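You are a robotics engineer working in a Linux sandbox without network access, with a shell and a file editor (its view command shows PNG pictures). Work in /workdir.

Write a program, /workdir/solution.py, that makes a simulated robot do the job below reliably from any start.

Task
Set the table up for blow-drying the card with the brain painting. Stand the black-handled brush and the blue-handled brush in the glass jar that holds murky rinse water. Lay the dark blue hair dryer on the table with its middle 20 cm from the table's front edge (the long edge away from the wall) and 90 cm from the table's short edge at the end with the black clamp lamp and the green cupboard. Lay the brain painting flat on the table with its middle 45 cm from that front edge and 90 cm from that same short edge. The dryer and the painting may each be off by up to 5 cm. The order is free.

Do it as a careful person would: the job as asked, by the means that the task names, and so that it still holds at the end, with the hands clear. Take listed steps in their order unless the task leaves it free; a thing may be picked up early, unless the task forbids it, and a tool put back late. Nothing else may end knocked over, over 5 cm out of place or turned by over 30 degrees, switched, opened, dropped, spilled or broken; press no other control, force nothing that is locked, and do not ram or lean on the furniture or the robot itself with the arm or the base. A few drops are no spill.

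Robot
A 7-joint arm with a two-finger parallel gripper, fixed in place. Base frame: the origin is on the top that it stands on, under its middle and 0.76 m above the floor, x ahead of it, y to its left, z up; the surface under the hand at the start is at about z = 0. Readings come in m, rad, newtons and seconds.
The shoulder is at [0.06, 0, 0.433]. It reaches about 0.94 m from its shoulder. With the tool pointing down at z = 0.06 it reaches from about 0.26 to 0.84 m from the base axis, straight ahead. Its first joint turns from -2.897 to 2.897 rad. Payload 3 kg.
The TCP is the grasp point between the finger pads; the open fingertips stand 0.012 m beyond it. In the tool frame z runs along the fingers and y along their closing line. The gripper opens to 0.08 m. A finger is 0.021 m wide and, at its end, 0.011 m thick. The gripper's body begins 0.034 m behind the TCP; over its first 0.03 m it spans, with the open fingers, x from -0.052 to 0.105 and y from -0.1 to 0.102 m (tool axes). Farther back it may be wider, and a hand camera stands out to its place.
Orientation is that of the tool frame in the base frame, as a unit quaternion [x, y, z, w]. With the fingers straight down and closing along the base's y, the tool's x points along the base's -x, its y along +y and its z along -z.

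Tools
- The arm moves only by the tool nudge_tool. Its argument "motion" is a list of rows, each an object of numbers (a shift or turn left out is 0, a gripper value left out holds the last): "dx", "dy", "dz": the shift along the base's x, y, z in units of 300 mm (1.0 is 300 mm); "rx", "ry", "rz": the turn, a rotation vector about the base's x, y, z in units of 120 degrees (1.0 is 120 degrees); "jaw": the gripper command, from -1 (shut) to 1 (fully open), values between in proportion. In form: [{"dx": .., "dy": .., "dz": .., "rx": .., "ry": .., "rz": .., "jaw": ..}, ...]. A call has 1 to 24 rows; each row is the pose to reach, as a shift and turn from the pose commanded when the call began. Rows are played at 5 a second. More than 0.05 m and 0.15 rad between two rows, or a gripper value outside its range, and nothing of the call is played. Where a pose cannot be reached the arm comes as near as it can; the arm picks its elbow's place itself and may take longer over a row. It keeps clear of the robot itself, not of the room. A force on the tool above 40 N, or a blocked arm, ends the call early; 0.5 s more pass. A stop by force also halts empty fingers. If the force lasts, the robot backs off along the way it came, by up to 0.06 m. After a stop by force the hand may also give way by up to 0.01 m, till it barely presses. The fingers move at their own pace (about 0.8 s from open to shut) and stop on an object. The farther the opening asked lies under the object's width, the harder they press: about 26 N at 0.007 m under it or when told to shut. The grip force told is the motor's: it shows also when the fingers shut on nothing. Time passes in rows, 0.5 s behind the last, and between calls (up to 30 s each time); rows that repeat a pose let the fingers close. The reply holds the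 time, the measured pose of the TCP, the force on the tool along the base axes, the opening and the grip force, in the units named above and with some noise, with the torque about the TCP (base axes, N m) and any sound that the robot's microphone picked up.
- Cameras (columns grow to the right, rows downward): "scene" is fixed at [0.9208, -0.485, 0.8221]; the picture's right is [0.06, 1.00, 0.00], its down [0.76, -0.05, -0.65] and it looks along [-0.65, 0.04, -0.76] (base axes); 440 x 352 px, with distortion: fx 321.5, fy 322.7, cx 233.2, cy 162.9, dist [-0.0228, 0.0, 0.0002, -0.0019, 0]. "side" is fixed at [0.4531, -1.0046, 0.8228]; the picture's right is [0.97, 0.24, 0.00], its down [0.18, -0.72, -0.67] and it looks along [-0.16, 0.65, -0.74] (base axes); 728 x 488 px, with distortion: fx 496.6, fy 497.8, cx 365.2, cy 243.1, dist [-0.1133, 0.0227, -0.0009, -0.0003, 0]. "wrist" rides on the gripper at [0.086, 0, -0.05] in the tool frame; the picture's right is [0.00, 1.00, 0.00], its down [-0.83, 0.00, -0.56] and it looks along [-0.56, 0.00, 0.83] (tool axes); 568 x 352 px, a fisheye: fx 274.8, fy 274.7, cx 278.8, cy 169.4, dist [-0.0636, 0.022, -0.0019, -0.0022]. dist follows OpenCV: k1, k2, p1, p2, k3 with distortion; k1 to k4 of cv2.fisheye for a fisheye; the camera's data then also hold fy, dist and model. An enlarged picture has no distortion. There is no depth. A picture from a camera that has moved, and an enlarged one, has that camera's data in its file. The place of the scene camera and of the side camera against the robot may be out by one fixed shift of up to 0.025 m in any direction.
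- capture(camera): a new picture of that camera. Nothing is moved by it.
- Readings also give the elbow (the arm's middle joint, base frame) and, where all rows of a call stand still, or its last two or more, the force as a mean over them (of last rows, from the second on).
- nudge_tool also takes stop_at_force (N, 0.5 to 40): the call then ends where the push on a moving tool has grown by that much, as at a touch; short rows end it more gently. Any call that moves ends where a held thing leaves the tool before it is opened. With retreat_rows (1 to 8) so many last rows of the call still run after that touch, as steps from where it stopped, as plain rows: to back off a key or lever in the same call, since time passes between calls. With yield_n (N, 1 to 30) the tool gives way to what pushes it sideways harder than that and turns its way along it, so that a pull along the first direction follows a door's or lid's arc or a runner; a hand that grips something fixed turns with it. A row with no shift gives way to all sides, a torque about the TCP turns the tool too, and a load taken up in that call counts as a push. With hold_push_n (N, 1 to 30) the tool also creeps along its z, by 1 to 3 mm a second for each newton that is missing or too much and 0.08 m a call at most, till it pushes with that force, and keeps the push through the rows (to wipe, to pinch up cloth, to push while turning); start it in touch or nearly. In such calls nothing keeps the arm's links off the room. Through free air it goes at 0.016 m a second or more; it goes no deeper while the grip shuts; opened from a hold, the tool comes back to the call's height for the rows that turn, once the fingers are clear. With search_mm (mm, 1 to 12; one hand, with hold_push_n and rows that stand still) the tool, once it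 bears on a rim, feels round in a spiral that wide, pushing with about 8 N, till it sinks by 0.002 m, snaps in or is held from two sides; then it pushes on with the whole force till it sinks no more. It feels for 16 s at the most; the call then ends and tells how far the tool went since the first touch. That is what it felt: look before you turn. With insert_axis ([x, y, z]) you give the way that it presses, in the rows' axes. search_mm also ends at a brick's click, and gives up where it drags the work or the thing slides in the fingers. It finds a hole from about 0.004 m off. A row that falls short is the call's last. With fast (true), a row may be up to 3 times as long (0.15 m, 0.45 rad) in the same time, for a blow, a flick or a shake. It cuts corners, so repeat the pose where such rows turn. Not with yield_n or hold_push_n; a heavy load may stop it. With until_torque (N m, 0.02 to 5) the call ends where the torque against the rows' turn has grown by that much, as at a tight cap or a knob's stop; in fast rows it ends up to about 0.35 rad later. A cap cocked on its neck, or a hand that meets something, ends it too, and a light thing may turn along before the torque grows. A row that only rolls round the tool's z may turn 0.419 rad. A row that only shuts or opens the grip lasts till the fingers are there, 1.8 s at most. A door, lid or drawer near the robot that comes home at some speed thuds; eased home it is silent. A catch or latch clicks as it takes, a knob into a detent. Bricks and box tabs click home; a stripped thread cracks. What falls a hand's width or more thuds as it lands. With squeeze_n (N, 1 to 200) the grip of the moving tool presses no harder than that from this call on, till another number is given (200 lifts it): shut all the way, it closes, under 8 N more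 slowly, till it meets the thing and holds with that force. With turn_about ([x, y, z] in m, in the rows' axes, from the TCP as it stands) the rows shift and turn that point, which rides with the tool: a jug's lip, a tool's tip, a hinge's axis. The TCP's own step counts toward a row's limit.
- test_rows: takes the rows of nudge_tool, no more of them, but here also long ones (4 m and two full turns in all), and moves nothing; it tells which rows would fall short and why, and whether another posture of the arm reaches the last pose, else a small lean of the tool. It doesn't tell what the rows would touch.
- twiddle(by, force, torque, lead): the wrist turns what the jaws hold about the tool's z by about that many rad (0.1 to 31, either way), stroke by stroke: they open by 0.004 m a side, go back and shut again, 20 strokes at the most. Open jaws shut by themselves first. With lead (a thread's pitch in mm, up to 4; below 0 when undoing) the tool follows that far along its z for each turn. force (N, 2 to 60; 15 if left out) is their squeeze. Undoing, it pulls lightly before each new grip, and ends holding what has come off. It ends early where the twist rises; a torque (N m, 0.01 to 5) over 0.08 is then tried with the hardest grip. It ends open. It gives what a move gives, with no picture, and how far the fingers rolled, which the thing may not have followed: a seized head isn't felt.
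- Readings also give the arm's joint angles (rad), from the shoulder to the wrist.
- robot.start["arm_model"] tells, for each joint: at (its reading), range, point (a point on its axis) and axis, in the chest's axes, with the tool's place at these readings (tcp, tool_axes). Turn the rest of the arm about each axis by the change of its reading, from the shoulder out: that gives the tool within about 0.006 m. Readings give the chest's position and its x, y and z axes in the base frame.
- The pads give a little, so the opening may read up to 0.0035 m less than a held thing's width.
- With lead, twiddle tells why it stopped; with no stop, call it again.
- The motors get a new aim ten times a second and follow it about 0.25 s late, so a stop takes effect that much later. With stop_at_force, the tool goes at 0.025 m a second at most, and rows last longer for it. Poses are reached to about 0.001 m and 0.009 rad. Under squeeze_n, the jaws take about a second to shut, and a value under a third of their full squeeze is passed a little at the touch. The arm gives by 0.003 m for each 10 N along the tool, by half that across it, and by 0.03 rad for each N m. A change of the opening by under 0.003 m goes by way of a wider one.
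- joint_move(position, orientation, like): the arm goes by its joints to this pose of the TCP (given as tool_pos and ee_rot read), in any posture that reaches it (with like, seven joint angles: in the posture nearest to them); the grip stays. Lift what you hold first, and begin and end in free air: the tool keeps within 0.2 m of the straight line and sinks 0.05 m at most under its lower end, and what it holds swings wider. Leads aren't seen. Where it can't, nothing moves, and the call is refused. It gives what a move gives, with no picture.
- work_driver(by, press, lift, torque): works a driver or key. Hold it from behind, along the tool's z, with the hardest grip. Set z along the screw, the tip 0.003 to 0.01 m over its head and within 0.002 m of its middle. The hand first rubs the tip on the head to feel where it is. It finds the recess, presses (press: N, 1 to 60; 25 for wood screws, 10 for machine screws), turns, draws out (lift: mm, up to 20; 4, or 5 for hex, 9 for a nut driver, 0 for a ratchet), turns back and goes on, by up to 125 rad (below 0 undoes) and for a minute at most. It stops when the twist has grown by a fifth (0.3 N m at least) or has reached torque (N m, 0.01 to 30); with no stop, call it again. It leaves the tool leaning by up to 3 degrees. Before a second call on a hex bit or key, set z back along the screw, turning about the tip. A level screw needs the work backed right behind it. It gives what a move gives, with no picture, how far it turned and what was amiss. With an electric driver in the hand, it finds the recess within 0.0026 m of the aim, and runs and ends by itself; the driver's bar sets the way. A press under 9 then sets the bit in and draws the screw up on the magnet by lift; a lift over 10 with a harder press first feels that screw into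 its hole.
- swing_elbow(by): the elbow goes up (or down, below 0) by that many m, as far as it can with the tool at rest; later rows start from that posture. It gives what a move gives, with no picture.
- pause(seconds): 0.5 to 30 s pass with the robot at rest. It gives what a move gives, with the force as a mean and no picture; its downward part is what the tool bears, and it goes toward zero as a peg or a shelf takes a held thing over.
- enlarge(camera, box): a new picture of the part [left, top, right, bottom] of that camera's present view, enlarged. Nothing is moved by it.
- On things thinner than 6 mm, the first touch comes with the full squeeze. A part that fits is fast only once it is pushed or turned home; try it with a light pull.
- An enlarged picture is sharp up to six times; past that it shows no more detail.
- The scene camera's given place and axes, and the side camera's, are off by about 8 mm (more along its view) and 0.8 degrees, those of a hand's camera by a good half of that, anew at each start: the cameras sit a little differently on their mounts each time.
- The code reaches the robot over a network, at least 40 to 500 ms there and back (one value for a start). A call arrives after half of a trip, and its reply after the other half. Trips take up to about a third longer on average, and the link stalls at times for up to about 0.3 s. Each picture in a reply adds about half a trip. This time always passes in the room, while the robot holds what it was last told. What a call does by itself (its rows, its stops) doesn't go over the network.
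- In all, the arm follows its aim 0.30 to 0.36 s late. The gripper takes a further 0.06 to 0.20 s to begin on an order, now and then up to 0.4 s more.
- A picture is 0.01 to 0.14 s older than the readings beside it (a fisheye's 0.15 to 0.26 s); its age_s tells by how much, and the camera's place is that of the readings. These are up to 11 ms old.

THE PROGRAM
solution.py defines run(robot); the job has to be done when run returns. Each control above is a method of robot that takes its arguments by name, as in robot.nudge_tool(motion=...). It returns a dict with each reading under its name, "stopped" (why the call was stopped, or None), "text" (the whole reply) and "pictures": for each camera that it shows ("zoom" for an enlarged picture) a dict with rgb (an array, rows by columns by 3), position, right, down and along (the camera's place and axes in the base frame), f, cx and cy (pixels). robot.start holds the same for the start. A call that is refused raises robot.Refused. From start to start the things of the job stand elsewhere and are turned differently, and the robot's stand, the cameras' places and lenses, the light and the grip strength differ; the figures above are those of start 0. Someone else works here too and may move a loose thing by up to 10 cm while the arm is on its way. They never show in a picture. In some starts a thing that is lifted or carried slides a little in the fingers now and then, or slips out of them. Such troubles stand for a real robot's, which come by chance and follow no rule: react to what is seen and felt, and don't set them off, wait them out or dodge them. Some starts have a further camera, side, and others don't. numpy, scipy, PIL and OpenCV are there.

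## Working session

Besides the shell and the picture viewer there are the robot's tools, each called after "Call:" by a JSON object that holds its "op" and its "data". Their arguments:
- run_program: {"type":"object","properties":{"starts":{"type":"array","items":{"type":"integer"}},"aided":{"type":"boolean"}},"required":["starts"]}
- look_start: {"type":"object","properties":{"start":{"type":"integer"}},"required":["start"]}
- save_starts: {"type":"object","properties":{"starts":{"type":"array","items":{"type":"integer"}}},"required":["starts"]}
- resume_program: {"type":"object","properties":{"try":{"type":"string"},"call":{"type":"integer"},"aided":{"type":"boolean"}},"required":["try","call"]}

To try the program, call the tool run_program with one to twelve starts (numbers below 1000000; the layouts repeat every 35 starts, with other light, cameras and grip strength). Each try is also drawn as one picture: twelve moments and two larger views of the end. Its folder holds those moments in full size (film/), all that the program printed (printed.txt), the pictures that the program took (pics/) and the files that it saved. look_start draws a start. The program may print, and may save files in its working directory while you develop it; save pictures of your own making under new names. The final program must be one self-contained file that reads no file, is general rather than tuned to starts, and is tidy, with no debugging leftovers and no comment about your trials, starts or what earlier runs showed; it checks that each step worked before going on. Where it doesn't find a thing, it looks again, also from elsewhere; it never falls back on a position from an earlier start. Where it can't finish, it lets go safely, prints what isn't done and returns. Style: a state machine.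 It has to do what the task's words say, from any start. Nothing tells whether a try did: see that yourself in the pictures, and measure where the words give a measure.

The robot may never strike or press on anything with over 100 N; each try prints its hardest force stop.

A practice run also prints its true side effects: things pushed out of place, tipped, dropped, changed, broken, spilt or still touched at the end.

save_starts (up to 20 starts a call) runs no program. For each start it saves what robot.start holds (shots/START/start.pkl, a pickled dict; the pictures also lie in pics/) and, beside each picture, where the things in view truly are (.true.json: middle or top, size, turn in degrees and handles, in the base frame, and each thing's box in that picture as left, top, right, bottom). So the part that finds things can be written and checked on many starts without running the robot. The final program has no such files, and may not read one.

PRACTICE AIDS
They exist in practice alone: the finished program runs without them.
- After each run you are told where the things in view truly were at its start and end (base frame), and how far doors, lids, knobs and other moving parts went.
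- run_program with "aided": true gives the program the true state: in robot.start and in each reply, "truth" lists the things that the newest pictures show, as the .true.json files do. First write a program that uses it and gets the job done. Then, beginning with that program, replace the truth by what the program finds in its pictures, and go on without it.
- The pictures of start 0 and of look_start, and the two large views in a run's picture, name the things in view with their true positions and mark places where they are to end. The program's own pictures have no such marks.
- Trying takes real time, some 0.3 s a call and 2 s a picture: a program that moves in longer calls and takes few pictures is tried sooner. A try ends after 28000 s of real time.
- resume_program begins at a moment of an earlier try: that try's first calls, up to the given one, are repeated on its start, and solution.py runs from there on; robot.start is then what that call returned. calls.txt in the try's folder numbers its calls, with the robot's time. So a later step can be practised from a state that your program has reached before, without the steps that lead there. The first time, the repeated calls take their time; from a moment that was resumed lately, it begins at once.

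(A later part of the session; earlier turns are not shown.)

```bash
cd /workdir; ls; wc -l dev/*.py solution.py; cat dev/sight.py
```

```text
dev
dump.py
pics
runs
shots
solution.py
start0
tmp
    49 dev/base.py
     5 dev/build.py
     8 dev/calls.py
    15 dev/ds.py
    35 dev/e1.py
    10 dev/e2.py
   113 dev/harness.py
   823 dev/job.py
    44 dev/kin.py
    11 dev/mont.py
    57 dev/p1.py
   106 dev/plan.py
   440 dev/sight.py
    24 dev/t1.py
    13 dev/t10.py
    20 dev/t2.py
    28 dev/t3.py
    20 dev/t4.py
    22 dev/t5.py
    13 dev/t6.py
    21 dev/t7.py
    10 dev/t8.py
    10 dev/t9.py
    16 dev/v1.py
    49 dev/vis.py
  1265 solution.py
  3227 total
import copy
import itertools
from dataclasses import dataclass, replace
from enum import Enum, auto

import cv2
import numpy as np
from scipy.optimize import least_squares
from scipy.spatial.distance import cdist
from scipy.spatial.transform import Rotation

UP = np.array([0.0, 0.0, 1.0])
FLAT = np.array([1.0, 1.0, 0.0])
CIRCLE = np.radians(np.arange(0, 360, 15))
WOOD = np.array([125.0, 95.0, 71.0])
UNSEEN = -1000.0


def heading(angle):
    return np.stack([np.cos(angle), np.sin(angle), np.zeros_like(angle, float)], -1)


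def about_z(angle):
    ahead = heading(angle)
    return np.stack([ahead, np.cross(UP, ahead), np.broadcast_to(UP, ahead.shape)], -1)


def unit(vector):
    return vector / np.linalg.norm(vector, axis=-1, keepdims=True)


def wrap(angle):
    return (angle + np.pi) % (2 * np.pi) - np.pi


def span(half, step):
    return np.arange(-round(half / step), round(half / step) + 1) * step


def plane(centre, yaw, half_length, half_width, step):
    """Points of a level grid: columns run along the yaw, rows across it."""
    return (centre + span(half_length, step)[None, :, None] * heading(yaw)
            + span(half_width, step)[:, None, None] * heading(yaw + np.pi / 2))


class View:
    """A picture, balanced on the colour of the wood, and the camera that took it."""

    def __init__(self, picture, error=np.zeros(6)):
        """The error of the camera's pose is a shift and a turn in its own axes."""
        self.lens = picture
        axes = np.array([picture[key] for key in ("right", "down", "along")], float)
        self.place = picture["position"] + error[:3] @ axes
        self.axes = Rotation.from_rotvec(error[3:]).as_matrix() @ axes
        rgb = picture["rgb"].astype(np.float32)
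        red, green, blue = np.moveaxis(rgb, -1, 0)
        wood = (red > 1.1 * green) & (green > 1.1 * blue) & (red > 50)
        gain = WOOD / np.median(rgb[wood], 0) if wood.mean() > 0.1 else 1.0
        self.rgb = (rgb * gain).astype(np.float32)

    def hide_hand(self, position, rotation, opening):
        outline = np.array([(x, opening / 2 + y, z) for x in (-0.013, 0.013) for y, z in (
            (-0.003, 0.015), (0.014, 0.015), (-0.003, -0.04), (0.03, -0.014), (0.04, -0.04))])
        palm = np.array([(x, y, z) for x in (-0.02, 0.02) for y in (0.0, 0.05, 0.11) for z in (-0.032, -0.06)])
        for part, side in itertools.product((outline, palm), (1, -1)):
            pixels = self.pixels(position + (part * [1, side, 1]) @ rotation.T, limit=np.pi)
            cv2.fillConvexPoly(self.rgb, cv2.convexHull(pixels.astype(np.int32)), (np.nan,) * 3)

    def hide(self, spheres):
        for centre, radius in zip(spheres[:, :3], spheres[:, 3]):
            ray = unit(centre - self.place)
            across = unit(np.cross(ray, self.axes[0]))
            pixels = self.pixels(centre + radius * heading(CIRCLE) @ [across, np.cross(ray, across), ray], limit=1.3)
            if (pixels != UNSEEN).all():
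                cv2.fillConvexPoly(self.rgb, pixels.astype(np.int32), (np.nan,) * 3)

    def reframed(self, origin, axes):
        """The same view with the camera's pose given in another frame."""
        view = copy.copy(self)
        view.place, view.axes = (self.place - origin) @ axes, self.axes @ axes
        return view

    def pixels(self, points, limit=1.0):
        x, y, z = np.moveaxis((points - self.place) @ self.axes.T, -1, 0)
        lens, k = self.lens, self.lens.get("dist")
        radius = np.hypot(x, y) + 1e-9
        angle = np.arctan2(radius, z)
        if lens.get("model") == "fisheye":
            square = angle ** 2
            scale = angle * (1 + square * (k[0] + square * (k[1] + square * (k[2] + square * k[3])))) / radius
            a, b = x * scale, y * scale
        else:
            a, b = x / np.maximum(z, 0.01), y / np.maximum(z, 0.01)
            if k is not None:
                square = np.minimum(a * a + b * b, 2.0)
                scale = 1 + square * (k[0] + square * (k[1] + square * k[4]))
                a, b = (a * scale + 2 * k[2] * a * b + k[3] * (square + 2 * a * a),
                        b * scale + 2 * k[3] * a * b + k[2] * (square + 2 * b * b))
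        pixels = np.stack([lens["cx"] + lens["f"] * a, lens["cy"] + lens.get("fy", lens["f"]) * b], -1)
        pixels[angle > limit] = UNSEEN
        return pixels.astype(np.float32)

    def sample(self, image, points):
        """The values of an image, laid over the picture, at a table of points; NaN where they are not in it."""
        return cv2.remap(image, self.pixels(points), None, cv2.INTER_LINEAR, borderValue=(np.nan,) * 3)

    def colours(self, points):
        return self.sample(self.rgb, points)


def shade(colours):
    """Logarithmic brightness, zero for bare wood."""
    return np.log((colours.mean(-1) + 15) / (WOOD.mean() + 15)).astype(np.float32)


def smooth(image, sigma):
    """Gaussian blur that leaves out, and keeps, the unseen pixels."""
    seen = np.isfinite(image).astype(np.float32)
    blurred = cv2.GaussianBlur(np.nan_to_num(image), (0, 0), sigma) / (cv2.GaussianBlur(seen, (0, 0), sigma) + 1e-6)
    return np.where(seen > 0, blurred, np.nan).astype(np.float32)


def camera_error(views, centre, trusted=()):
    """The error of pose, common to the views, that best makes the table's stains coincide in all and trusted ones."""
    step, half = 0.002, 0.45
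    grid = plane(centre, 0.0, half, half, step)
    everyone = [*views, *trusted]
    maps = [shade(view.colours(grid)) for view in everyone]
    inside = [cv2.erode(np.isfinite(image).astype(np.uint8), np.ones((25, 25))) for image in maps]
    maps = [np.nan_to_num(128 + 400 * (smooth(image, 1) - smooth(image, 6)), nan=128).clip(0, 255).astype(np.uint8)
            for image in maps]
    matches = []
    for a, b in itertools.combinations(range(len(everyone)), 2):
        marks = cv2.goodFeaturesToTrack(maps[a], 150, 0.02, 10, mask=inside[a] & inside[b])
        if a >= len(views) or marks is None:
            continue
        found, tracked, residue = cv2.calcOpticalFlowPyrLK(maps[a], maps[b], marks, None, winSize=(21, 21), maxLevel=3)
        good = (tracked[:, 0] > 0) & (residue[:, 0] < 13) & (np.linalg.norm(found - marks, axis=-1)[:, 0] < 30)
        matches += [((a, b), np.column_stack([pair * step, [0, 0]])) for pair in np.hstack([marks, found])[good]]
    if len(matches) < 60:
        return None
    seen_by, stains = (np.array(column) for column in zip(*matches))
    places, axes = (np.array([getattr(view, name) for view in everyone])[seen_by] for name in ("place", "axes"))
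    rays = np.einsum("npij,npj->npi", axes, grid[0, 0] + stains - places)
    suspect = seen_by[..., None] < len(views)

    def gaps(error):
        origin = places + suspect * (error[:3] @ axes)
        ray = np.einsum("npi,npij->npj", np.where(suspect, rays @ Rotation.from_rotvec(error[3:]).as_matrix(), rays), axes)
        hit = origin - ray * (origin[..., 2:] / ray[..., 2:])
        return np.append((hit[:, 0] - hit[:, 1])[:, :2], 0.1 * error)

    fit = least_squares(gaps, np.zeros(6))
    for scale in (0.01, 0.003, 0.001):
        fit = least_squares(gaps, fit.x, loss="cauchy", f_scale=scale)
    return fit.x if np.median(np.abs(fit.fun)) < 0.001 else None


def ramp(value, zero, one):
    return np.clip((value - zero) / (one - zero), 0.0, 1.0)


def average(values, axis=-1, unseen=0.0):
    """Mean of the seen values; `unseen` where there are none."""
    seen = np.isfinite(values).sum(axis)
    return np.where(seen > 0, np.nansum(values, axis) / np.maximum(seen, 1), unseen)


class Chart:
    """Values laid out on a level grid."""

    def __init__(self, area, height, step):
        centre, self.yaw, half_length, half_width = area
        self.step = step
        self.grid = plane(centre * FLAT + height * UP, self.yaw, half_length, half_width, step)
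        self.map = np.full(self.grid.shape[:2], np.nan, np.float32)

    def paint(self, views, feature):
        """Fill the chart with a feature of the views' colours; near and steep views count most."""
        total, weights = 0.0, 0.0
        for view in views:
            values = feature(view.colours(self.grid))
            rays = view.place - self.grid
            weight = np.isfinite(values) * (view.lens["f"] * rays[..., 2] ** 2 / np.linalg.norm(rays, axis=-1) ** 3) ** 2
            total, weights = total + weight * np.nan_to_num(values), weights + weight
        self.map[weights > 0] = (total / (weights + 1e-9))[weights > 0]
        return self

    def under(self, poses, x, y, unseen=0.0):
        """The values at the points (x, y) of a thing's own frame, for each of its poses (x, y, yaw)."""
        origin = (poses[:, :2] - self.grid[0, 0, :2]) @ about_z(self.yaw)[:2, :2]
        turn = np.exp(1j * (poses[:, 2:] - self.yaw))
        at = ((origin[:, :1] + 1j * origin[:, 1:] + turn * (x + 1j * y)) / self.step).astype(np.complex64)
        values = cv2.remap(self.map, at.real.copy(), at.imag.copy(), cv2.INTER_LINEAR, borderValue=np.nan)
        return np.where(np.isnan(values), np.float32(unseen), values)

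    def ridge(self, poses, x):
        """How far the values on a thing's axis stand out from those a brush's width to either side."""
        left, right = (self.under(poses, x, side) for side in (-0.008, 0.008))
        return self.under(poses, x, 0.0) - 0.7 * np.maximum(left, right) - 0.3 * np.minimum(left, right)


@dataclass
class Sighting:
    place: np.ndarray
    yaw: float
    score: float
    side: int = 1


def best_fit(score, trials, steps):
    """The best of the trials, refined on ever finer grids, and its score."""
    scores = np.concatenate([score(trials[i:i + 8000]) for i in range(0, len(trials), 8000)])
    best = trials[np.argsort(-scores)[:20]]
    steps = np.array(list(itertools.product((0, -1, 1), repeat=len(steps)))) * steps
    for scale in (1, 1, 0.5, 0.5, 0.25, 0.25, 0.12):
        trials = best[:, None] + scale * steps
        scores = score(trials.reshape(-1, best.shape[1])).reshape(len(best), -1)
        best = trials[np.arange(len(best)), scores.argmax(1)]
    return best[scores.max(1).argmax()], scores.max()


def best_pose(score, seeds, yaws, shift, turn, least):
    """The pose on the table that scores best, if it scores at least so much."""
    if not len(seeds):
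        return None
    poses = np.column_stack([np.repeat(seeds, len(yaws), 0), np.tile(yaws, len(seeds))])
    (x, y, yaw), best = best_fit(score, poses, (shift, shift, turn))
    return Sighting(np.array([x, y, 0.0]), wrap(yaw), best) if best >= least else None


@dataclass(frozen=True)
class Brush:
    """A brush's ends are measured towards its bristles, from a point of its handle just behind the ferrule."""
    name: str
    butt: float
    tip: float
    blue: bool

    @property
    def length(self):
        return self.tip - self.butt

    def resembles(self, tint):
        return ramp(tint, 0.1, 0.5) if self.blue else ramp(tint, 0.5, 0.15)


BRUSHES = (Brush("blue-handled brush", -0.099, 0.069, True), Brush("black-handled brush", -0.129, 0.063, False))
FERRULE = (0.015, 0.049)
BARREL_X = np.array([-0.113, -0.08, -0.05, -0.03, -0.01, 0.01, 0.03, 0.08, 0.105, 0.12])
BARREL_RADIUS = np.array([0.019, 0.0225, 0.026, 0.03, 0.036, 0.0405, 0.043, 0.045, 0.043, 0.03])
BARREL_HEIGHT = 0.0445
DRYER_HANDLE = np.array([[0.047, -0.03, -0.004], [0.068, -0.145, -0.03]])
JAR_RADIUS, JAR_MOUTH, JAR_HEIGHT, WATER_HEIGHT = 0.04, 0.035, 0.105, 0.057
CARD_SIDE = 0.10


def lacquer(colours):
    """Black or navy lacquer, with its lettering and highlights rubbed out; shadows on the wood stay brown."""
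    plain = cv2.morphologyEx(np.nan_to_num(colours, nan=255.0), cv2.MORPH_OPEN, np.ones((5, 5)))
    red, blue = plain[..., 0], plain[..., 2]
    return ramp(red + 2.2 * np.maximum(red - blue, 0), 115, 65) + 0 * colours[..., 0]


def navy(colours):
    red, green, blue = np.moveaxis(colours, -1, 0)
    return ramp(blue - np.maximum(red, green), 3, 14)


def metal(colours):
    red, green, blue = np.moveaxis(colours, -1, 0)
    return ramp(blue, 72, 115) * ramp(np.abs(red - blue - 12), 40, 25)


def find_brush(views, area, brush):
    """A dark handle of the brush's colour, a bright ferrule and dark bristles in one line; unlike the cord, it ends."""
    dark, blue, bright, dim = (Chart(area, 0.004, 0.00125).paint(views, feature) for feature in (
        lacquer, navy, metal, lambda colours: ramp(colours[..., 1], 85, 50)))
    shaft = np.linspace(brush.butt + 0.008, FERRULE[0] - 0.003, 16)
    lettering = (shaft > -0.06) & (shaft < -0.01)
    arc = np.exp(1j * np.linspace(-1.1, 1.1, 9))

    def match(poses):
        handle = dark.ridge(poses, shaft)
        handle[:, lettering] = np.maximum(handle[:, lettering], bright.ridge(poses, shaft[lettering]))
        whole = dark.under(poses, shaft[~lettering], 0.0).mean(1)
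        ferrule = bright.ridge(poses, np.linspace(FERRULE[0] + 0.002, FERRULE[1] - 0.002, 6)).mean(1)
        bristles = dim.under(poses, np.linspace(FERRULE[1] + 0.004, brush.tip - 0.006, 2), 0.0).mean(1)
        beyond = np.min([dark.under(poses, brush.butt - reach * arc.real, reach * arc.imag).max(1)
                         for reach in (0.008, 0.016, 0.024)], 0)
        colour = brush.resembles(blue.under(poses, shaft[2:], 0.0).mean(1))
        if len(poses)==1: find_brush.info=[int(100*v[0]) for v in (handle.mean(1),whole,ferrule,bristles,beyond,colour)]
        return (colour * whole * (handle.mean(1).clip(0) * ferrule.clip(0)) ** 0.5 * (0.5 + 0.5 * bristles)
                * (1 - (0.2 if brush.blue else 0.5) * ramp(beyond, 0.4, 0.9)))

    lines = (dark.map - smooth(dark.map, 5) > 0.2) & (dark.map > 0.6)
    seeds = dark.grid[::3, ::3, :2][lines[::3, ::3]]
    return best_pose(match, seeds, np.radians(np.arange(0, 360, 4)), 0.002, 0.03, least=0.38)


def find_standing(views, jar, brush):
    """The ends of a handle of the brush's colour that all views show rising out of the jar."""
    maps = [(lacquer(view.rgb), cv2.dilate(np.nan_to_num(navy(view.rgb)), np.ones((5, 5)))) for view in views]

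    def axis(trials):
        foot = jar + np.column_stack([trials[:, :2], np.full(len(trials), 0.008)])
        return foot, unit(jar + np.column_stack([trials[:, 2:], np.full(len(trials), JAR_HEIGHT)]) - foot)

    def match(trials):
        foot, direction = axis(trials)
        handle = foot[:, None] + np.linspace(0.08, brush.length - 0.01, 12)[:, None] * direction[:, None]
        lines, tints = [], []
        for view, (dark, blue) in zip(views, maps):
            across = 0.007 * unit(np.cross(direction, handle[:, 6] - view.place))[:, None]
            left, middle, right = (view.sample(dark, handle + side * across) for side in (-1, 0, 1))
            lines.append(np.nan_to_num(middle - (left + right) / 2).reshape(-1, 3, 4).mean(2).clip(0).prod(1) ** (1 / 3))
            tints.append(average(view.sample(blue, handle)))
        inside = np.linalg.norm(trials.reshape(-1, 2, 2), axis=-1).max(1) < JAR_MOUTH
        return inside * np.sqrt(np.min(lines, 0) * np.mean(lines, 0)) * brush.resembles(np.mean(tints, 0))

    feet, mouths = (plane(0.0, 0.0, JAR_MOUTH, JAR_MOUTH, step)[..., :2].reshape(-1, 2) for step in (0.011, 0.003))
    trials = np.hstack([np.repeat(feet, len(mouths), 0), np.tile(mouths, (len(feet), 1))])
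    best, score = best_fit(match, trials, (0.006, 0.006, 0.002, 0.002))
    (foot,), (direction,) = axis(best[None])
    return (foot, foot + brush.length * direction) if score > 0.35 else None


def find_dryer(views, area):
    """The middle of the dryer's barrel, its yaw from nozzle to rear, and the side that its handle is on."""
    def plastic(colours):
        red, _, blue = np.moveaxis(smooth(colours, 0.6), -1, 0)
        return ramp(red, 100, 60) * ramp(blue - 0.75 * red, -2, 2)

    dark = Chart(area, BARREL_HEIGHT, 0.002).paint(views, plastic)
    x = np.linspace(-0.11, 0.10, 15)
    radius = np.interp(x, BARREL_X, BARREL_RADIUS)
    grip = DRYER_HANDLE[0] + np.linspace(0.3, 0.95, 6)[:, None] * (DRYER_HANDLE[1] - DRYER_HANDLE[0])

    def outline(margin, side):
        ends = np.array([-0.012, 0.0, 0.012])
        return (np.concatenate([x, x, grip[:, 0] - 0.015 - margin, grip[:, 0] + 0.015 + margin,
                                [BARREL_X[0] - margin] * 3, [BARREL_X[-1] + margin] * 3]),
                np.concatenate([radius + margin, -radius - margin, side * grip[:, 1], side * grip[:, 1], ends, ends]))

    def match(poses, side):
        inside = sum(dark.under(poses, *outline(-margin, side), unseen=0.3) for margin in (0.003, 0.011))
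        outside = sum(dark.under(poses, *outline(margin, side), unseen=0.3) for margin in (0.003, 0.011))
        return (inside - outside).mean(1) / 2

    seeds = dark.grid[::3, ::3, :2][smooth(dark.map, 8)[::3, ::3] > 0.85]
    yaws = np.radians(np.arange(0, 360, 8))
    found = {side: best_pose(lambda poses: match(poses, side), seeds, yaws, 0.004, 0.06, least=0.45) for side in (1, -1)}
    return max((replace(sighting, side=side) for side, sighting in found.items() if sighting),
               key=lambda sighting: sighting.score, default=None)


def find_jar(views, area):
    """The jar whose rim shows as a thin dark ring above opaque olive water, which may glare."""
    def thin_line(colours):
        level = shade(colours)
        closed = cv2.morphologyEx(np.nan_to_num(level), cv2.MORPH_CLOSE, np.ones((5, 5)))
        return ramp(closed - level, 0.03, 0.3)

    def murk(colours):
        red, green, blue = np.moveaxis(smooth(colours, 1.5) + 1, -1, 0)
        olive = ramp(np.abs(red / green - 1.17), 0.1, 0.04) * ramp(np.abs(green / blue - 1.35), 0.2, 0.08)
        return np.maximum(olive, ramp(blue, 160, 200))

    rim = Chart(area, JAR_HEIGHT, 0.0015).paint(views, thin_line)
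    water = Chart(area, WATER_HEIGHT, 0.003).paint(views, murk)
    ring = np.exp(2j * np.pi * np.arange(36) / 36)

    def circle(chart, poses, radius):
        return chart.under(poses, radius * ring.real, radius * ring.imag).mean(1)

    def match(poses):
        line = circle(rim, poses, JAR_MOUTH) - (circle(rim, poses, JAR_MOUTH - 0.005) + circle(rim, poses, JAR_MOUTH + 0.005)) / 2
        return line.clip(0) * ramp(circle(water, poses, 0.012) + circle(water, poses, 0.024), 0.0, 1.2)

    return best_pose(match, water.grid[..., :2][smooth(water.map, 5) > 0.2], np.zeros(1), 0.0015, 0.0, least=0.3)


def find_card(views, area):
    """The beige square with a line drawing in its middle."""
    def beige(colours):
        red, green, blue = np.moveaxis(cv2.dilate(np.nan_to_num(colours), np.ones((3, 3))) + 1, -1, 0)
        return ramp(green, 125, 155) * ramp(red / blue, 1.1, 1.2) * ramp(red / green, 1.02, 1.07) + 0 * colours[..., 0]

    paper = Chart(area, 0.001, 0.002).paint(views, beige)
    along = np.linspace(-1, 1, 8, endpoint=False)
    square = np.concatenate([(along + 1j) * 1j ** k for k in range(4)])

    def border(poses, half):
        return paper.under(poses, half * square.real, half * square.imag).mean(1)

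    def match(poses):
        inside = np.mean([border(poses, half) for half in (0.015, 0.03, 0.042, CARD_SIDE / 2 - 0.002)], 0)
        return inside - (border(poses, CARD_SIDE / 2 + 0.004) + border(poses, CARD_SIDE / 2 + 0.01)) / 2

    seeds = paper.grid[::2, ::2, :2][smooth(paper.map, 10)[::2, ::2] > 0.3]
    return best_pose(match, seeds, np.radians(np.arange(0, 90, 6)), 0.003, 0.05, least=0.4)


def table_direction(views):
    """The direction from the robot's foot to the dryer, the one large navy thing; roughly along the table."""
    grid = plane(BARREL_HEIGHT * UP, 0.0, 1.15, 1.15, 0.006)
    votes = 0.0
    for view in views:
        red, green, blue = np.moveaxis(view.colours(grid), -1, 0)
        votes += cv2.GaussianBlur(((blue > 1.4 * np.maximum(red, green) + 2) & (blue < 80)).astype(np.float32), (0, 0), 6)
    votes[np.linalg.norm(grid * FLAT, axis=-1) < 0.33] = 0
    x, y, _ = grid.reshape(-1, 3)[votes.argmax()]
    return np.arctan2(y, x) if votes.max() > 0.1 else None


def find_edge(views, area, turns):
    """The table's edge that runs along the area, with the table to its left.

    On the table all views show the same texture at the same place; beyond the edge, where the floor lies deeper,
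    they differ.
    """
    centre, yaw, half_length, half_width = area
    alike, border = (Chart((centre, yaw, half_length + 0.1, half_width + 0.15), 0.0, 0.002) for _ in range(2))
    tones = [np.log(smooth(view.colours(alike.grid), 1.0) + 15) for view in views]
    grain = np.array([np.tanh((tone - smooth(tone, 4)).mean(-1) / 0.03) for tone in tones])
    count, power = np.isfinite(grain).sum(0), np.nansum(grain ** 2, 0)
    shared, total = (cv2.GaussianBlur(image.astype(np.float32), (0, 0), 2)
                     for image in (np.nansum(grain, 0) ** 2 - power, (count - 1) * power))
    steps = np.array([ramp(np.linalg.norm(np.gradient(tone, axis=0), axis=-1), 0.0, 0.04) for tone in tones])
    alike.map[count >= 2] = (shared / (total + 1e-3))[count >= 2]
    border.map[count >= 2] = np.exp(average(np.log(steps + 0.05), 0))[count >= 2]
    along = span(half_length, 0.01)
    x, depth = (axis.ravel() for axis in np.meshgrid(along, np.arange(0.008, 0.06, 0.01)))

    def match(poses):
        sides = np.nan_to_num(alike.under(poses, x, depth, np.nan) - alike.under(poses, x, -depth, np.nan)).mean(1)
        return sides * border.under(poses, along, 0.0).mean(1)

    seeds = (centre + span(half_width, 0.002)[:, None] * heading(yaw + np.pi / 2))[:, :2]
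    return best_pose(match, seeds, yaw + turns, 0.001, 0.003 * (len(turns) > 1), least=0.2)
```

```bash
cd /workdir; sed -n 1,420p dev/job.py
```

```text
from sight import *
# BEGIN
DOWN = np.diag([-1.0, 1.0, -1.0])
CAMERA = np.array([0.086, 0.0, -0.05])
CAMERA_TILT = np.radians(30)
OPEN, BRUSH_OPENING = 0.08, 0.026
LIMB_RADIUS = 0.07
HAND = np.array([[(-0.02, -0.103, -0.075), (0.02, 0.103, -0.034)],
                 [(-0.028, -0.1, -0.12), (0.028, 0.1, -0.075)],
                 [(-0.054, -0.03, -0.083), (-0.02, 0.03, -0.047)],
                 [(0.02, -0.014, -0.085), (0.112, 0.014, -0.051)],
                 [(-0.045, -0.045, -0.23), (0.045, 0.045, -0.12)]])
FINGER = np.array([[(-0.0105, 0.0, -0.015), (0.0105, 0.013, 0.012)],
                   [(-0.0105, 0.0, -0.034), (0.0105, 0.026, -0.015)]])
PLATE = np.array([(-0.19, -0.11, 0.07), (0.125, -0.11, 0.07), (0.125, 0.195, 0.07), (-0.19, 0.195, 0.07)])
NOTHING = np.zeros((0, 4))


class Failure(Exception):
    """A step did not work out."""


def combinations(*ranges):
    return np.array(list(itertools.product(*ranges)), float).T


def tool(yaw, tilt=0.0, flip=0.0, roll=0.0):
    """Tool rotations with the fingers tilted from straight down towards the yaw; the camera trails unless flipped."""
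    yaw, tilt, flip, roll = np.broadcast_arrays(yaw, tilt, flip, roll)
    return Rotation.from_euler("ZXY", np.stack([yaw, roll, -tilt], -1)).as_matrix() @ about_z(np.pi * flip) @ DOWN


def spheres(start, end, radius, count):
    """A row of spheres (x, y, z, radius), the form in which all obstacles are kept."""
    return np.column_stack([np.linspace(start, end, count), np.broadcast_to(radius, count)])


def placed(shape, position, rotation):
    """A shape of spheres at a pose, or at each of an array of poses."""
    centres = position[..., None, :] + shape[:, :3] @ np.swapaxes(rotation, -1, -2)
    return np.concatenate([centres, np.broadcast_to(shape[:, 3:], (*centres.shape[:-1], 1))], -1)


def gap(shapes, obstacles):
    """The least distance of each shape from the obstacles."""
    flat = shapes.reshape(-1, 4)
    distances = (cdist(flat[:, :3], obstacles[:, :3]) - obstacles[:, 3]).min(1, initial=1.0) - flat[:, 3]
    return distances.reshape(shapes.shape[:-1]).min(-1, initial=1.0)


def hand_gap(positions, rotations, boxes, obstacles):
    """The least distance of the hand's boxes from the obstacles, at each pose."""
    local = (obstacles[..., :3] - positions[..., None, :]) @ rotations
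    distances = [np.linalg.norm(local - local.clip(low, high), axis=-1) for low, high in boxes]
    return (np.min(distances, 0) - obstacles[..., 3]).min(-1)


def hand_height(positions, rotations, boxes):
    """The height of the lowest corner of the hand's boxes, at each pose."""
    return positions[:, 2] + (boxes * rotations[:, None, None, 2]).min(2).sum(2).min(1)


def hand_boxes(opening):
    finger = FINGER + [0.0, opening / 2, 0.0]
    return np.concatenate([HAND, finger, np.sort(finger * [1, -1, 1], 1)])


class Kinematics:
    """The arm's model, for arrays of postures."""

    def __init__(self, start):
        model = start["arm_model"]
        chest, frame = np.array(start["chest position"]), np.array(start["chest axes"])
        self.zero = np.array(model["at"])
        self.low, self.high = np.array(model["range"]).T
        self.pivots = chest + model["point"] @ frame
        self.axes = unit(model["axis"] @ frame)
        self.tcp = chest + model["tcp"] @ frame
        self.tool = Rotation.from_matrix((model["tool_axes"] @ frame).T).as_matrix()

    def forward(self, joints):
        rotation, shift = np.tile(np.eye(3), (len(joints), 1, 1)), np.zeros((len(joints), 3))
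        pivots, axes = [], []
        for pivot, axis, angle in zip(self.pivots, self.axes, (joints - self.zero).T):
            pivots.append(rotation @ pivot + shift)
            axes.append(rotation @ axis)
            rotation = rotation @ Rotation.from_rotvec(angle[:, None] * axis).as_matrix()
            shift = pivots[-1] - rotation @ pivot
        return rotation @ self.tcp + shift, rotation @ self.tool, np.stack(pivots, 1), np.stack(axes, 1)

    def solve(self, positions, rotations, joints, steps=30):
        """Postures near the given ones that reach the poses, and whether they do."""
        low, high = self.low + 0.06, self.high - 0.06
        for _ in range(steps):
            at, facing, pivots, axes = self.forward(joints)
            error = np.hstack([positions - at, 0.3 * Rotation.from_matrix(rotations @ facing.mT).as_rotvec()])
            jacobian = np.concatenate([np.cross(axes, at[:, None] - pivots), 0.3 * axes], 2)
            for _ in range(2):
                step = (jacobian @ np.linalg.solve(jacobian.mT @ jacobian + 3e-4 * np.eye(6), error[..., None]))[..., 0]
                jacobian = jacobian * ~((joints <= low) & (step < 0) | (joints >= high) & (step > 0))[..., None]
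            joints = np.clip(joints + step / np.maximum(np.abs(step).max(1, keepdims=True) / 0.4, 1), low, high)
        return joints, np.linalg.norm(error, axis=1) < 0.002

    def seeds(self, positions, rotations, swing):
        """Elbow-up postures that face the poses, with the elbow swung aside."""
        azimuth = np.arctan2(*(positions - self.pivots[0]).T[1::-1])
        yaw = np.arctan2(-rotations[:, 0, 1], rotations[:, 1, 1])
        middle = (self.low[6] + self.high[6]) / 2
        return np.column_stack(np.broadcast_arrays(
            azimuth - 0.8 * swing, 0.4, swing, 1.8, 0.0, 0.8, middle + wrap(azimuth - yaw - middle)))

    def strain(self, joints):
        """A cost for being near a joint's limit, stretched out or swung aside."""
        room = np.minimum(joints - self.low, self.high - joints)
        return 3 * (0.3 - room).clip(0).sum(1) + 2 * (0.8 - joints[:, 3]).clip(0) + 0.3 * np.abs(joints[:, 2])

    def limbs(self, joints):
        """Spheres along the forearm and the wrist."""
        at, facing, pivots, _ = self.forward(joints)
        centres = np.concatenate([np.linspace(pivots[:, 3], pivots[:, 5], 7),
                                  [pivots[:, 6], at - 0.17 * facing[:, :, 2]]]).swapaxes(0, 1)
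        return np.concatenate([centres, np.full((*centres.shape[:2], 1), LIMB_RADIUS)], -1)


class Arm:
    """The robot's motions, with its latest readings."""

    def __init__(self, robot):
        self.robot = robot
        self.read(robot.start)

    def read(self, reply):
        self.position = np.array(reply["tool_pos"])
        self.rotation = Rotation.from_quat(reply["ee_rot"]).as_matrix()
        self.joints = np.array(reply["joint angles"])
        self.opening = reply["opening"]
        self.at_rest = False
        return reply.get("stopped")

    def play(self, position, rotation, step, **options):
        """Move along a straight line; the reason if the motion was stopped."""
        shift, turn = position - self.position, Rotation.from_matrix(rotation @ self.rotation.T).as_rotvec()
        count = int(max(np.linalg.norm(shift) / step, np.linalg.norm(turn) / (4 * step))) + 1
        row = np.concatenate([shift / 0.3, turn / np.radians(120)]) / count
        for done in range(0, count, 22):
            rows = np.minimum(np.arange(1, min(count - done, 22) + 3), min(count - done, 22))[:, None] * row
            motion = [dict(zip(("dx", "dy", "dz", "rx", "ry", "rz"), values)) for values in rows.tolist()]
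            stopped = self.read(self.robot.nudge_tool(motion=motion, **options))
            if stopped:
                return stopped
        return None

    def move(self, position, rotation=None, step=0.03, **options):
        stopped = self.play(position, self.rotation if rotation is None else rotation, step, **options)
        if stopped or np.linalg.norm(position - self.position) > 0.015:
            raise Failure(f"a motion ended early ({stopped or 'out of reach'})")

    def feel(self, position, force, slack):
        """Move gently till the position or a touch, which must not come earlier than the slack allows."""
        self.play(position, self.rotation, 0.012, stop_at_force=force)
        if np.linalg.norm(position - self.position) > slack:
            raise Failure("the hand met something on its way")

    def touch_down(self, position):
        """Set the fingertips on the table, which they should meet at the position."""
        self.feel(position + 0.007 * UP, 4, 0.004)
        self.play(position - 0.005 * UP, self.rotation, 0.002, stop_at_force=3)
        if self.position[2] > position[2] + 0.003:
            raise Failure("something lies under the fingertips")

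    def swing(self, position, rotation, joints):
        stopped = self.read(self.robot.joint_move(
            position=position.tolist(), orientation=Rotation.from_matrix(rotation).as_quat().tolist(), like=joints.tolist()))
        if stopped:
            raise Failure(f"a motion ended early ({stopped})")

    def grip(self, opening):
        self.read(self.robot.nudge_tool(motion=[{"jaw": 2 * opening / OPEN - 1}] * 3))

    def settle(self):
        if not self.at_rest:
            self.read(self.robot.pause(seconds=0.5))
        self.at_rest = True


class Eyes:
    """The wrist and scene cameras, corrected by their errors of pose once these are known."""

    def __init__(self, robot, arm):
        self.robot, self.arm = robot, arm
        self.wrist_error = self.scene_error = np.zeros(6)

    def shoot(self, zoom=False):
        """A wrist picture with the hand's state."""
        self.arm.settle()
        if zoom:
            lens = self.robot.start["pictures"]["wrist"]
            box = np.tile([lens["cx"], lens["cy"]], 2) + lens["f"] * np.array([-0.55, -0.55, 0.55, 0.45])
            picture = self.robot.enlarge(camera="wrist", box=box.astype(int).tolist())["pictures"]["zoom"]
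        else:
            picture = self.robot.capture(camera="wrist")["pictures"]["wrist"]
        return picture, self.arm.position, self.arm.rotation, self.arm.opening

    def develop(self, shot):
        view = View(shot[0], self.wrist_error)
        view.hide_hand(*shot[1:])
        return view

    def wrist(self, zoom=False):
        return self.develop(self.shoot(zoom))

    def overview(self):
        return View(self.robot.start["pictures"]["scene"], self.scene_error)

    def scene(self, centre, radius):
        """The scene camera's enlarged view of a region."""
        self.arm.settle()
        whole = self.overview()
        pixel, half = whole.pixels(centre[None])[0], whole.lens["f"] * radius / np.linalg.norm(centre - whole.place)
        box = np.concatenate([pixel - half, pixel + half]).clip(0, np.tile(whole.rgb.shape[1::-1], 2))
        reply = self.robot.enlarge(camera="scene", box=box.astype(int).tolist())
        return View(reply["pictures"]["zoom"], self.scene_error)


@dataclass
class Table:
    """Its frame runs from the corner at the lamp's end along the front edge (x) and towards the wall (y)."""
    corner: np.ndarray
    yaw: float

    def point(self, local):
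        return self.corner + local @ about_z(self.yaw).T

    def local(self, points):
        return (points - self.corner) @ about_z(self.yaw)


DRYER_GOAL, CARD_GOAL = np.array([0.90, 0.20, 0.0]), np.array([0.90, 0.45, 0.0])
DRYER_MIDDLE = np.array([0.0, -0.065, 0.0])
DRYER_GRIP = np.array([-0.033, 0.0, BARREL_HEIGHT])
WALL_SIDE = ((0.85, 0.1), (0.85, 0.27), (0.745, 0.49), (0.745, 0.62), (0.745, 0.75))


def dryer_shape(side):
    x = np.linspace(-0.1, 0.085, 14)
    barrel = spheres((x[0], 0, 0), (x[-1], 0, 0), np.interp(x, BARREL_X, BARREL_RADIUS) + 0.001, len(x))
    return np.vstack([barrel, spheres(*DRYER_HANDLE, 0.02, 7)]) * [1, side, 1, 1] + [0, 0, BARREL_HEIGHT, 0]


class Scene:
    """What has been seen of the table and the things on it; None or absent where a thing has not been found."""

    def __init__(self):
        self.table = self.jar = self.dryer = self.card = self.clutter = None
        self.lying, self.standing = {}, {}

    def fixtures(self):
        """The robot's plate and column, and the lamps and things along the wall."""
        rows = [spheres(a, b, 0.03, 12) for a, b in zip(PLATE, np.roll(PLATE, 1, 0))]
        rows.append(spheres((0.06, 0.0, 0.15), (0.06, 0.0, 0.45), 0.09, 5))
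        if self.table:
            rows += [spheres(*self.table.point([(0.2, *row), (1.4, *row)]), 0.1, 16) for row in WALL_SIDE]
        return np.vstack(rows)

    def jar_spheres(self):
        if not self.jar:
            return NOTHING
        rim = np.column_stack([JAR_MOUTH * heading(CIRCLE) + (JAR_HEIGHT - 0.005) * UP, np.full(len(CIRCLE), 0.005)])
        return np.vstack([rim, spheres(0 * UP, 0.07 * UP, JAR_RADIUS, 6)]) + [*self.jar.place, 0]

    def standing_spheres(self):
        return np.vstack([NOTHING, *(spheres(*ends, 0.005, 20) for ends in self.standing.values())])

    def dryer_spheres(self):
        return placed(dryer_shape(self.dryer.side), self.dryer.place, about_z(self.dryer.yaw)) if self.dryer else NOTHING

    def flat_spheres(self):
        """The room around the card and the lying brushes."""
        rows = [spheres(*(seen.place + end * heading(seen.yaw) for end in (brush.butt, brush.tip)), 0.04, 8)
                for brush, seen in self.lying.items()]
        return np.vstack([[*self.card.place, 0.07] if self.card else NOTHING, *rows])

    def obstacles(self, with_dryer=True):
        return np.vstack([self.fixtures(), self.jar_spheres(), self.standing_spheres(),
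                          self.dryer_spheres() if with_dryer else NOTHING])

    def dryer_is_placed(self, tolerance):
        if not self.dryer:
            return False
        middle = self.dryer.place + about_z(self.dryer.yaw) @ (self.dryer.side * DRYER_MIDDLE)
        return np.linalg.norm(self.table.local(middle) - DRYER_GOAL) < tolerance

    def card_is_placed(self, tolerance):
        return bool(self.card) and np.linalg.norm(self.table.local(self.card.place) - CARD_GOAL) < tolerance

    def remaining(self, tolerance):
        """The parts of the job that are not seen to be done."""
        parts = {f"the {brush.name} does not stand in the jar": brush in self.standing for brush in BRUSHES}
        parts["the hair dryer is not at its place"] = self.dryer_is_placed(tolerance)
        parts["the brain painting is not at its place"] = self.card_is_placed(tolerance)
        return [part for part, done in parts.items() if not done]


@dataclass
class Path:
    """Tool poses to pass through, the posture for the first, and the parameters that they were made from."""
    positions: np.ndarray
    rotations: np.ndarray
    joints: np.ndarray
    choice: np.ndarray


@dataclass
class Hold:
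    """A brush in the fingers: its tip and the direction to it, in the tool's frame."""
    brush: Brush
    tip: np.ndarray
    direction: np.ndarray

    def spheres(self):
        return spheres(self.tip, self.tip - self.brush.length * self.direction, 0.005, 12)


class Planner:
    """Chooses the cheapest of many candidate motions that the arm can make without touching anything."""

    def __init__(self, kinematics, arm, scene):
        self.kinematics, self.arm, self.scene = kinematics, arm, scene
        self.random = np.random.default_rng(0)
        self.variety = 0.0

    def clearance(self, joints, opening, obstacles):
        positions, rotations, _, _ = self.kinematics.forward(joints)
        limbs = self.kinematics.limbs(joints)
        return np.min([hand_gap(positions, rotations, hand_boxes(opening), obstacles), gap(limbs, obstacles),
                       hand_height(positions, rotations, HAND) + 0.003, limbs[..., 2].min(1) - LIMB_RADIUS], 0)

    def best_path(self, choices, costs, positions, rotations, opening, obstacles, margin=0.008):
        """The positions and rotations are lists of waypoints, each with one entry per candidate."""
        positions, rotations = np.stack(positions, 1), np.stack(rotations, 1)
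        costs = costs + self.variety * self.random.random(len(costs))
        order = np.argsort(costs)[:min(np.isfinite(costs).sum(), 2400)]
        best, lowest = None, np.inf
        for begin in range(0, len(order), 120):
            if costs[order[begin]] + 1 > lowest:
                break
            index, swing = combinations(order[begin:begin + 120], (0.0, -0.7, 0.7)).T.T
            index = index.astype(int)
            seeds = self.kinematics.seeds(positions[index, 0], rotations[index, 0], swing)
            first = joints = self.kinematics.solve(positions[index, 0], rotations[index, 0], seeds)[0]
            strain = np.zeros(len(index))
            for k in range(positions.shape[1]):
                joints, reached = self.kinematics.solve(positions[index, k], rotations[index, k], joints, steps=8)
                free = reached & (self.clearance(joints, opening, obstacles) > margin)
                strain = np.maximum(strain, self.kinematics.strain(joints))
                index, first, joints, strain = index[free], first[free], joints[free], strain[free]
                if not len(index):
                    break
            else:
                total = costs[index] + strain + 0.15 * np.linalg.norm(first - self.arm.joints, axis=1)
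                if total.min() < lowest:
                    lowest, pick = total.min(), index[total.argmin()]
                    best = Path(positions[pick], rotations[pick], first[total.argmin()], choices[:, pick])
        return best

    def route(self, goal, load):
        """Postures from the present one to the goal, in a line that bulges away from obstacles if it has to."""
        line = np.linspace(self.arm.joints, goal, 17)
        positions, rotations, _, _ = self.kinematics.forward(line)
        bulge = np.sqrt(np.sin(np.linspace(0, np.pi, len(line))))[:, None]
        detours = combinations((0, -0.08, 0.08, -0.16, 0.16), (0, -0.08, 0.08, -0.16, 0.16), (0, 0.06, 0.12, 0.2, -0.06)).T
        obstacles = self.scene.obstacles()
        best, widest = None, 0.005
        for detour in sorted(detours, key=np.linalg.norm):
            joints = self.kinematics.solve(positions + bulge * detour, rotations, line, steps=8)[0] if detour.any() else line
            at, facing, _, _ = self.kinematics.forward(joints)
            carried = placed(load, at, facing)
            room = np.min([self.clearance(joints, self.arm.opening, obstacles), gap(carried, obstacles),
                           hand_height(at, facing, hand_boxes(OPEN)) - 0.06,
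                           carried[..., 2].min(1, initial=1.0) - 0.05], 0)
            if len(load):
                room = np.minimum(room, self.scene.table.local(carried[..., :3].mean(1))[:, 1] + 0.02)
            if room[1:-1].min() > widest:
                widest = room[1:-1].min()
                stride = int(np.clip(14 / (np.abs(goal - line[0]).max() + 0.01), 2, 4 if detour.any() else 16))
                best = joints[stride:-1:stride]
            if widest > min(0.04, room[0], room[-1]) - 0.005:
                break
        if best is None:
            raise Failure("there is no free way for the arm")
        return best

    def viewpoint(self, spot, distance, yaws, slant):
        """A pose from which the wrist camera looks at the spot, about that far off the vertical."""
        yaw, off = choices = combinations(yaws, np.radians([0, -15, 15, -30, 30]))
        sight = heading(yaw) * np.sin(slant + off)[:, None] - UP * np.cos(slant + off)[:, None]
        rotations = tool(yaw, slant + off - CAMERA_TILT)
        positions = spot - distance * sight - rotations @ CAMERA
        return self.best_path(choices, 4 * np.abs(off), [positions], [rotations], OPEN, self.scene.obstacles(), 0.04)

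    def brush_grasp(self, brush, with_dryer=True):
        """A pen grip near the butt, so that the bristles can reach the bottom of the jar."""
        seen = self.scene.lying[brush]
        flip, tilt, skew, reach = choices = combinations(
            (0, 1), np.radians([10, 18, 0]), np.radians([0, -15, 15, -30, 30]), (0.028, 0.036, 0.045, 0.056, 0.07))
        rotations = tool(seen.yaw + skew, tilt, flip)
        spot = seen.place + (brush.butt + reach)[:, None] * heading(seen.yaw)
        height = 0.013 * np.cos(tilt) + 0.008 * np.sin(tilt)
        grasp = spot + 0.004 * UP - ((height - 0.004) / np.cos(tilt))[:, None] * rotations[:, :, 2]
        pads = combinations((-0.012, 0.0, 0.012), (-0.026, -0.018, -0.01, 0.01, 0.018, 0.026))
        clutter = self.scene.clutter.under(np.column_stack([spot[:, :2], seen.yaw + skew]), *pads).mean(1)
        costs = 3 * np.abs(tilt - np.radians(10)) + 4 * np.abs(skew) + 40 * np.abs(reach - 0.24 * brush.length) + 10 * clutter
        positions = [grasp + rise * UP for rise in (0.13, 0.08, 0.04, 0.0)]
        return self.best_path(choices, costs, positions, [rotations] * 4, BRUSH_OPENING, self.scene.obstacles(with_dryer))

    def insertion(self, hold, camera, yaws):
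        """Above the jar, down into it and away, with the held brush side-on to the scene camera."""
        scene, jar = self.scene, self.scene.jar.place
        yaw, lean, aside, depth = choices = combinations(
            yaws, np.radians([15, 5, 25]), (0.0, -0.013, 0.013), (0.018, 0.035, 0.05))
```

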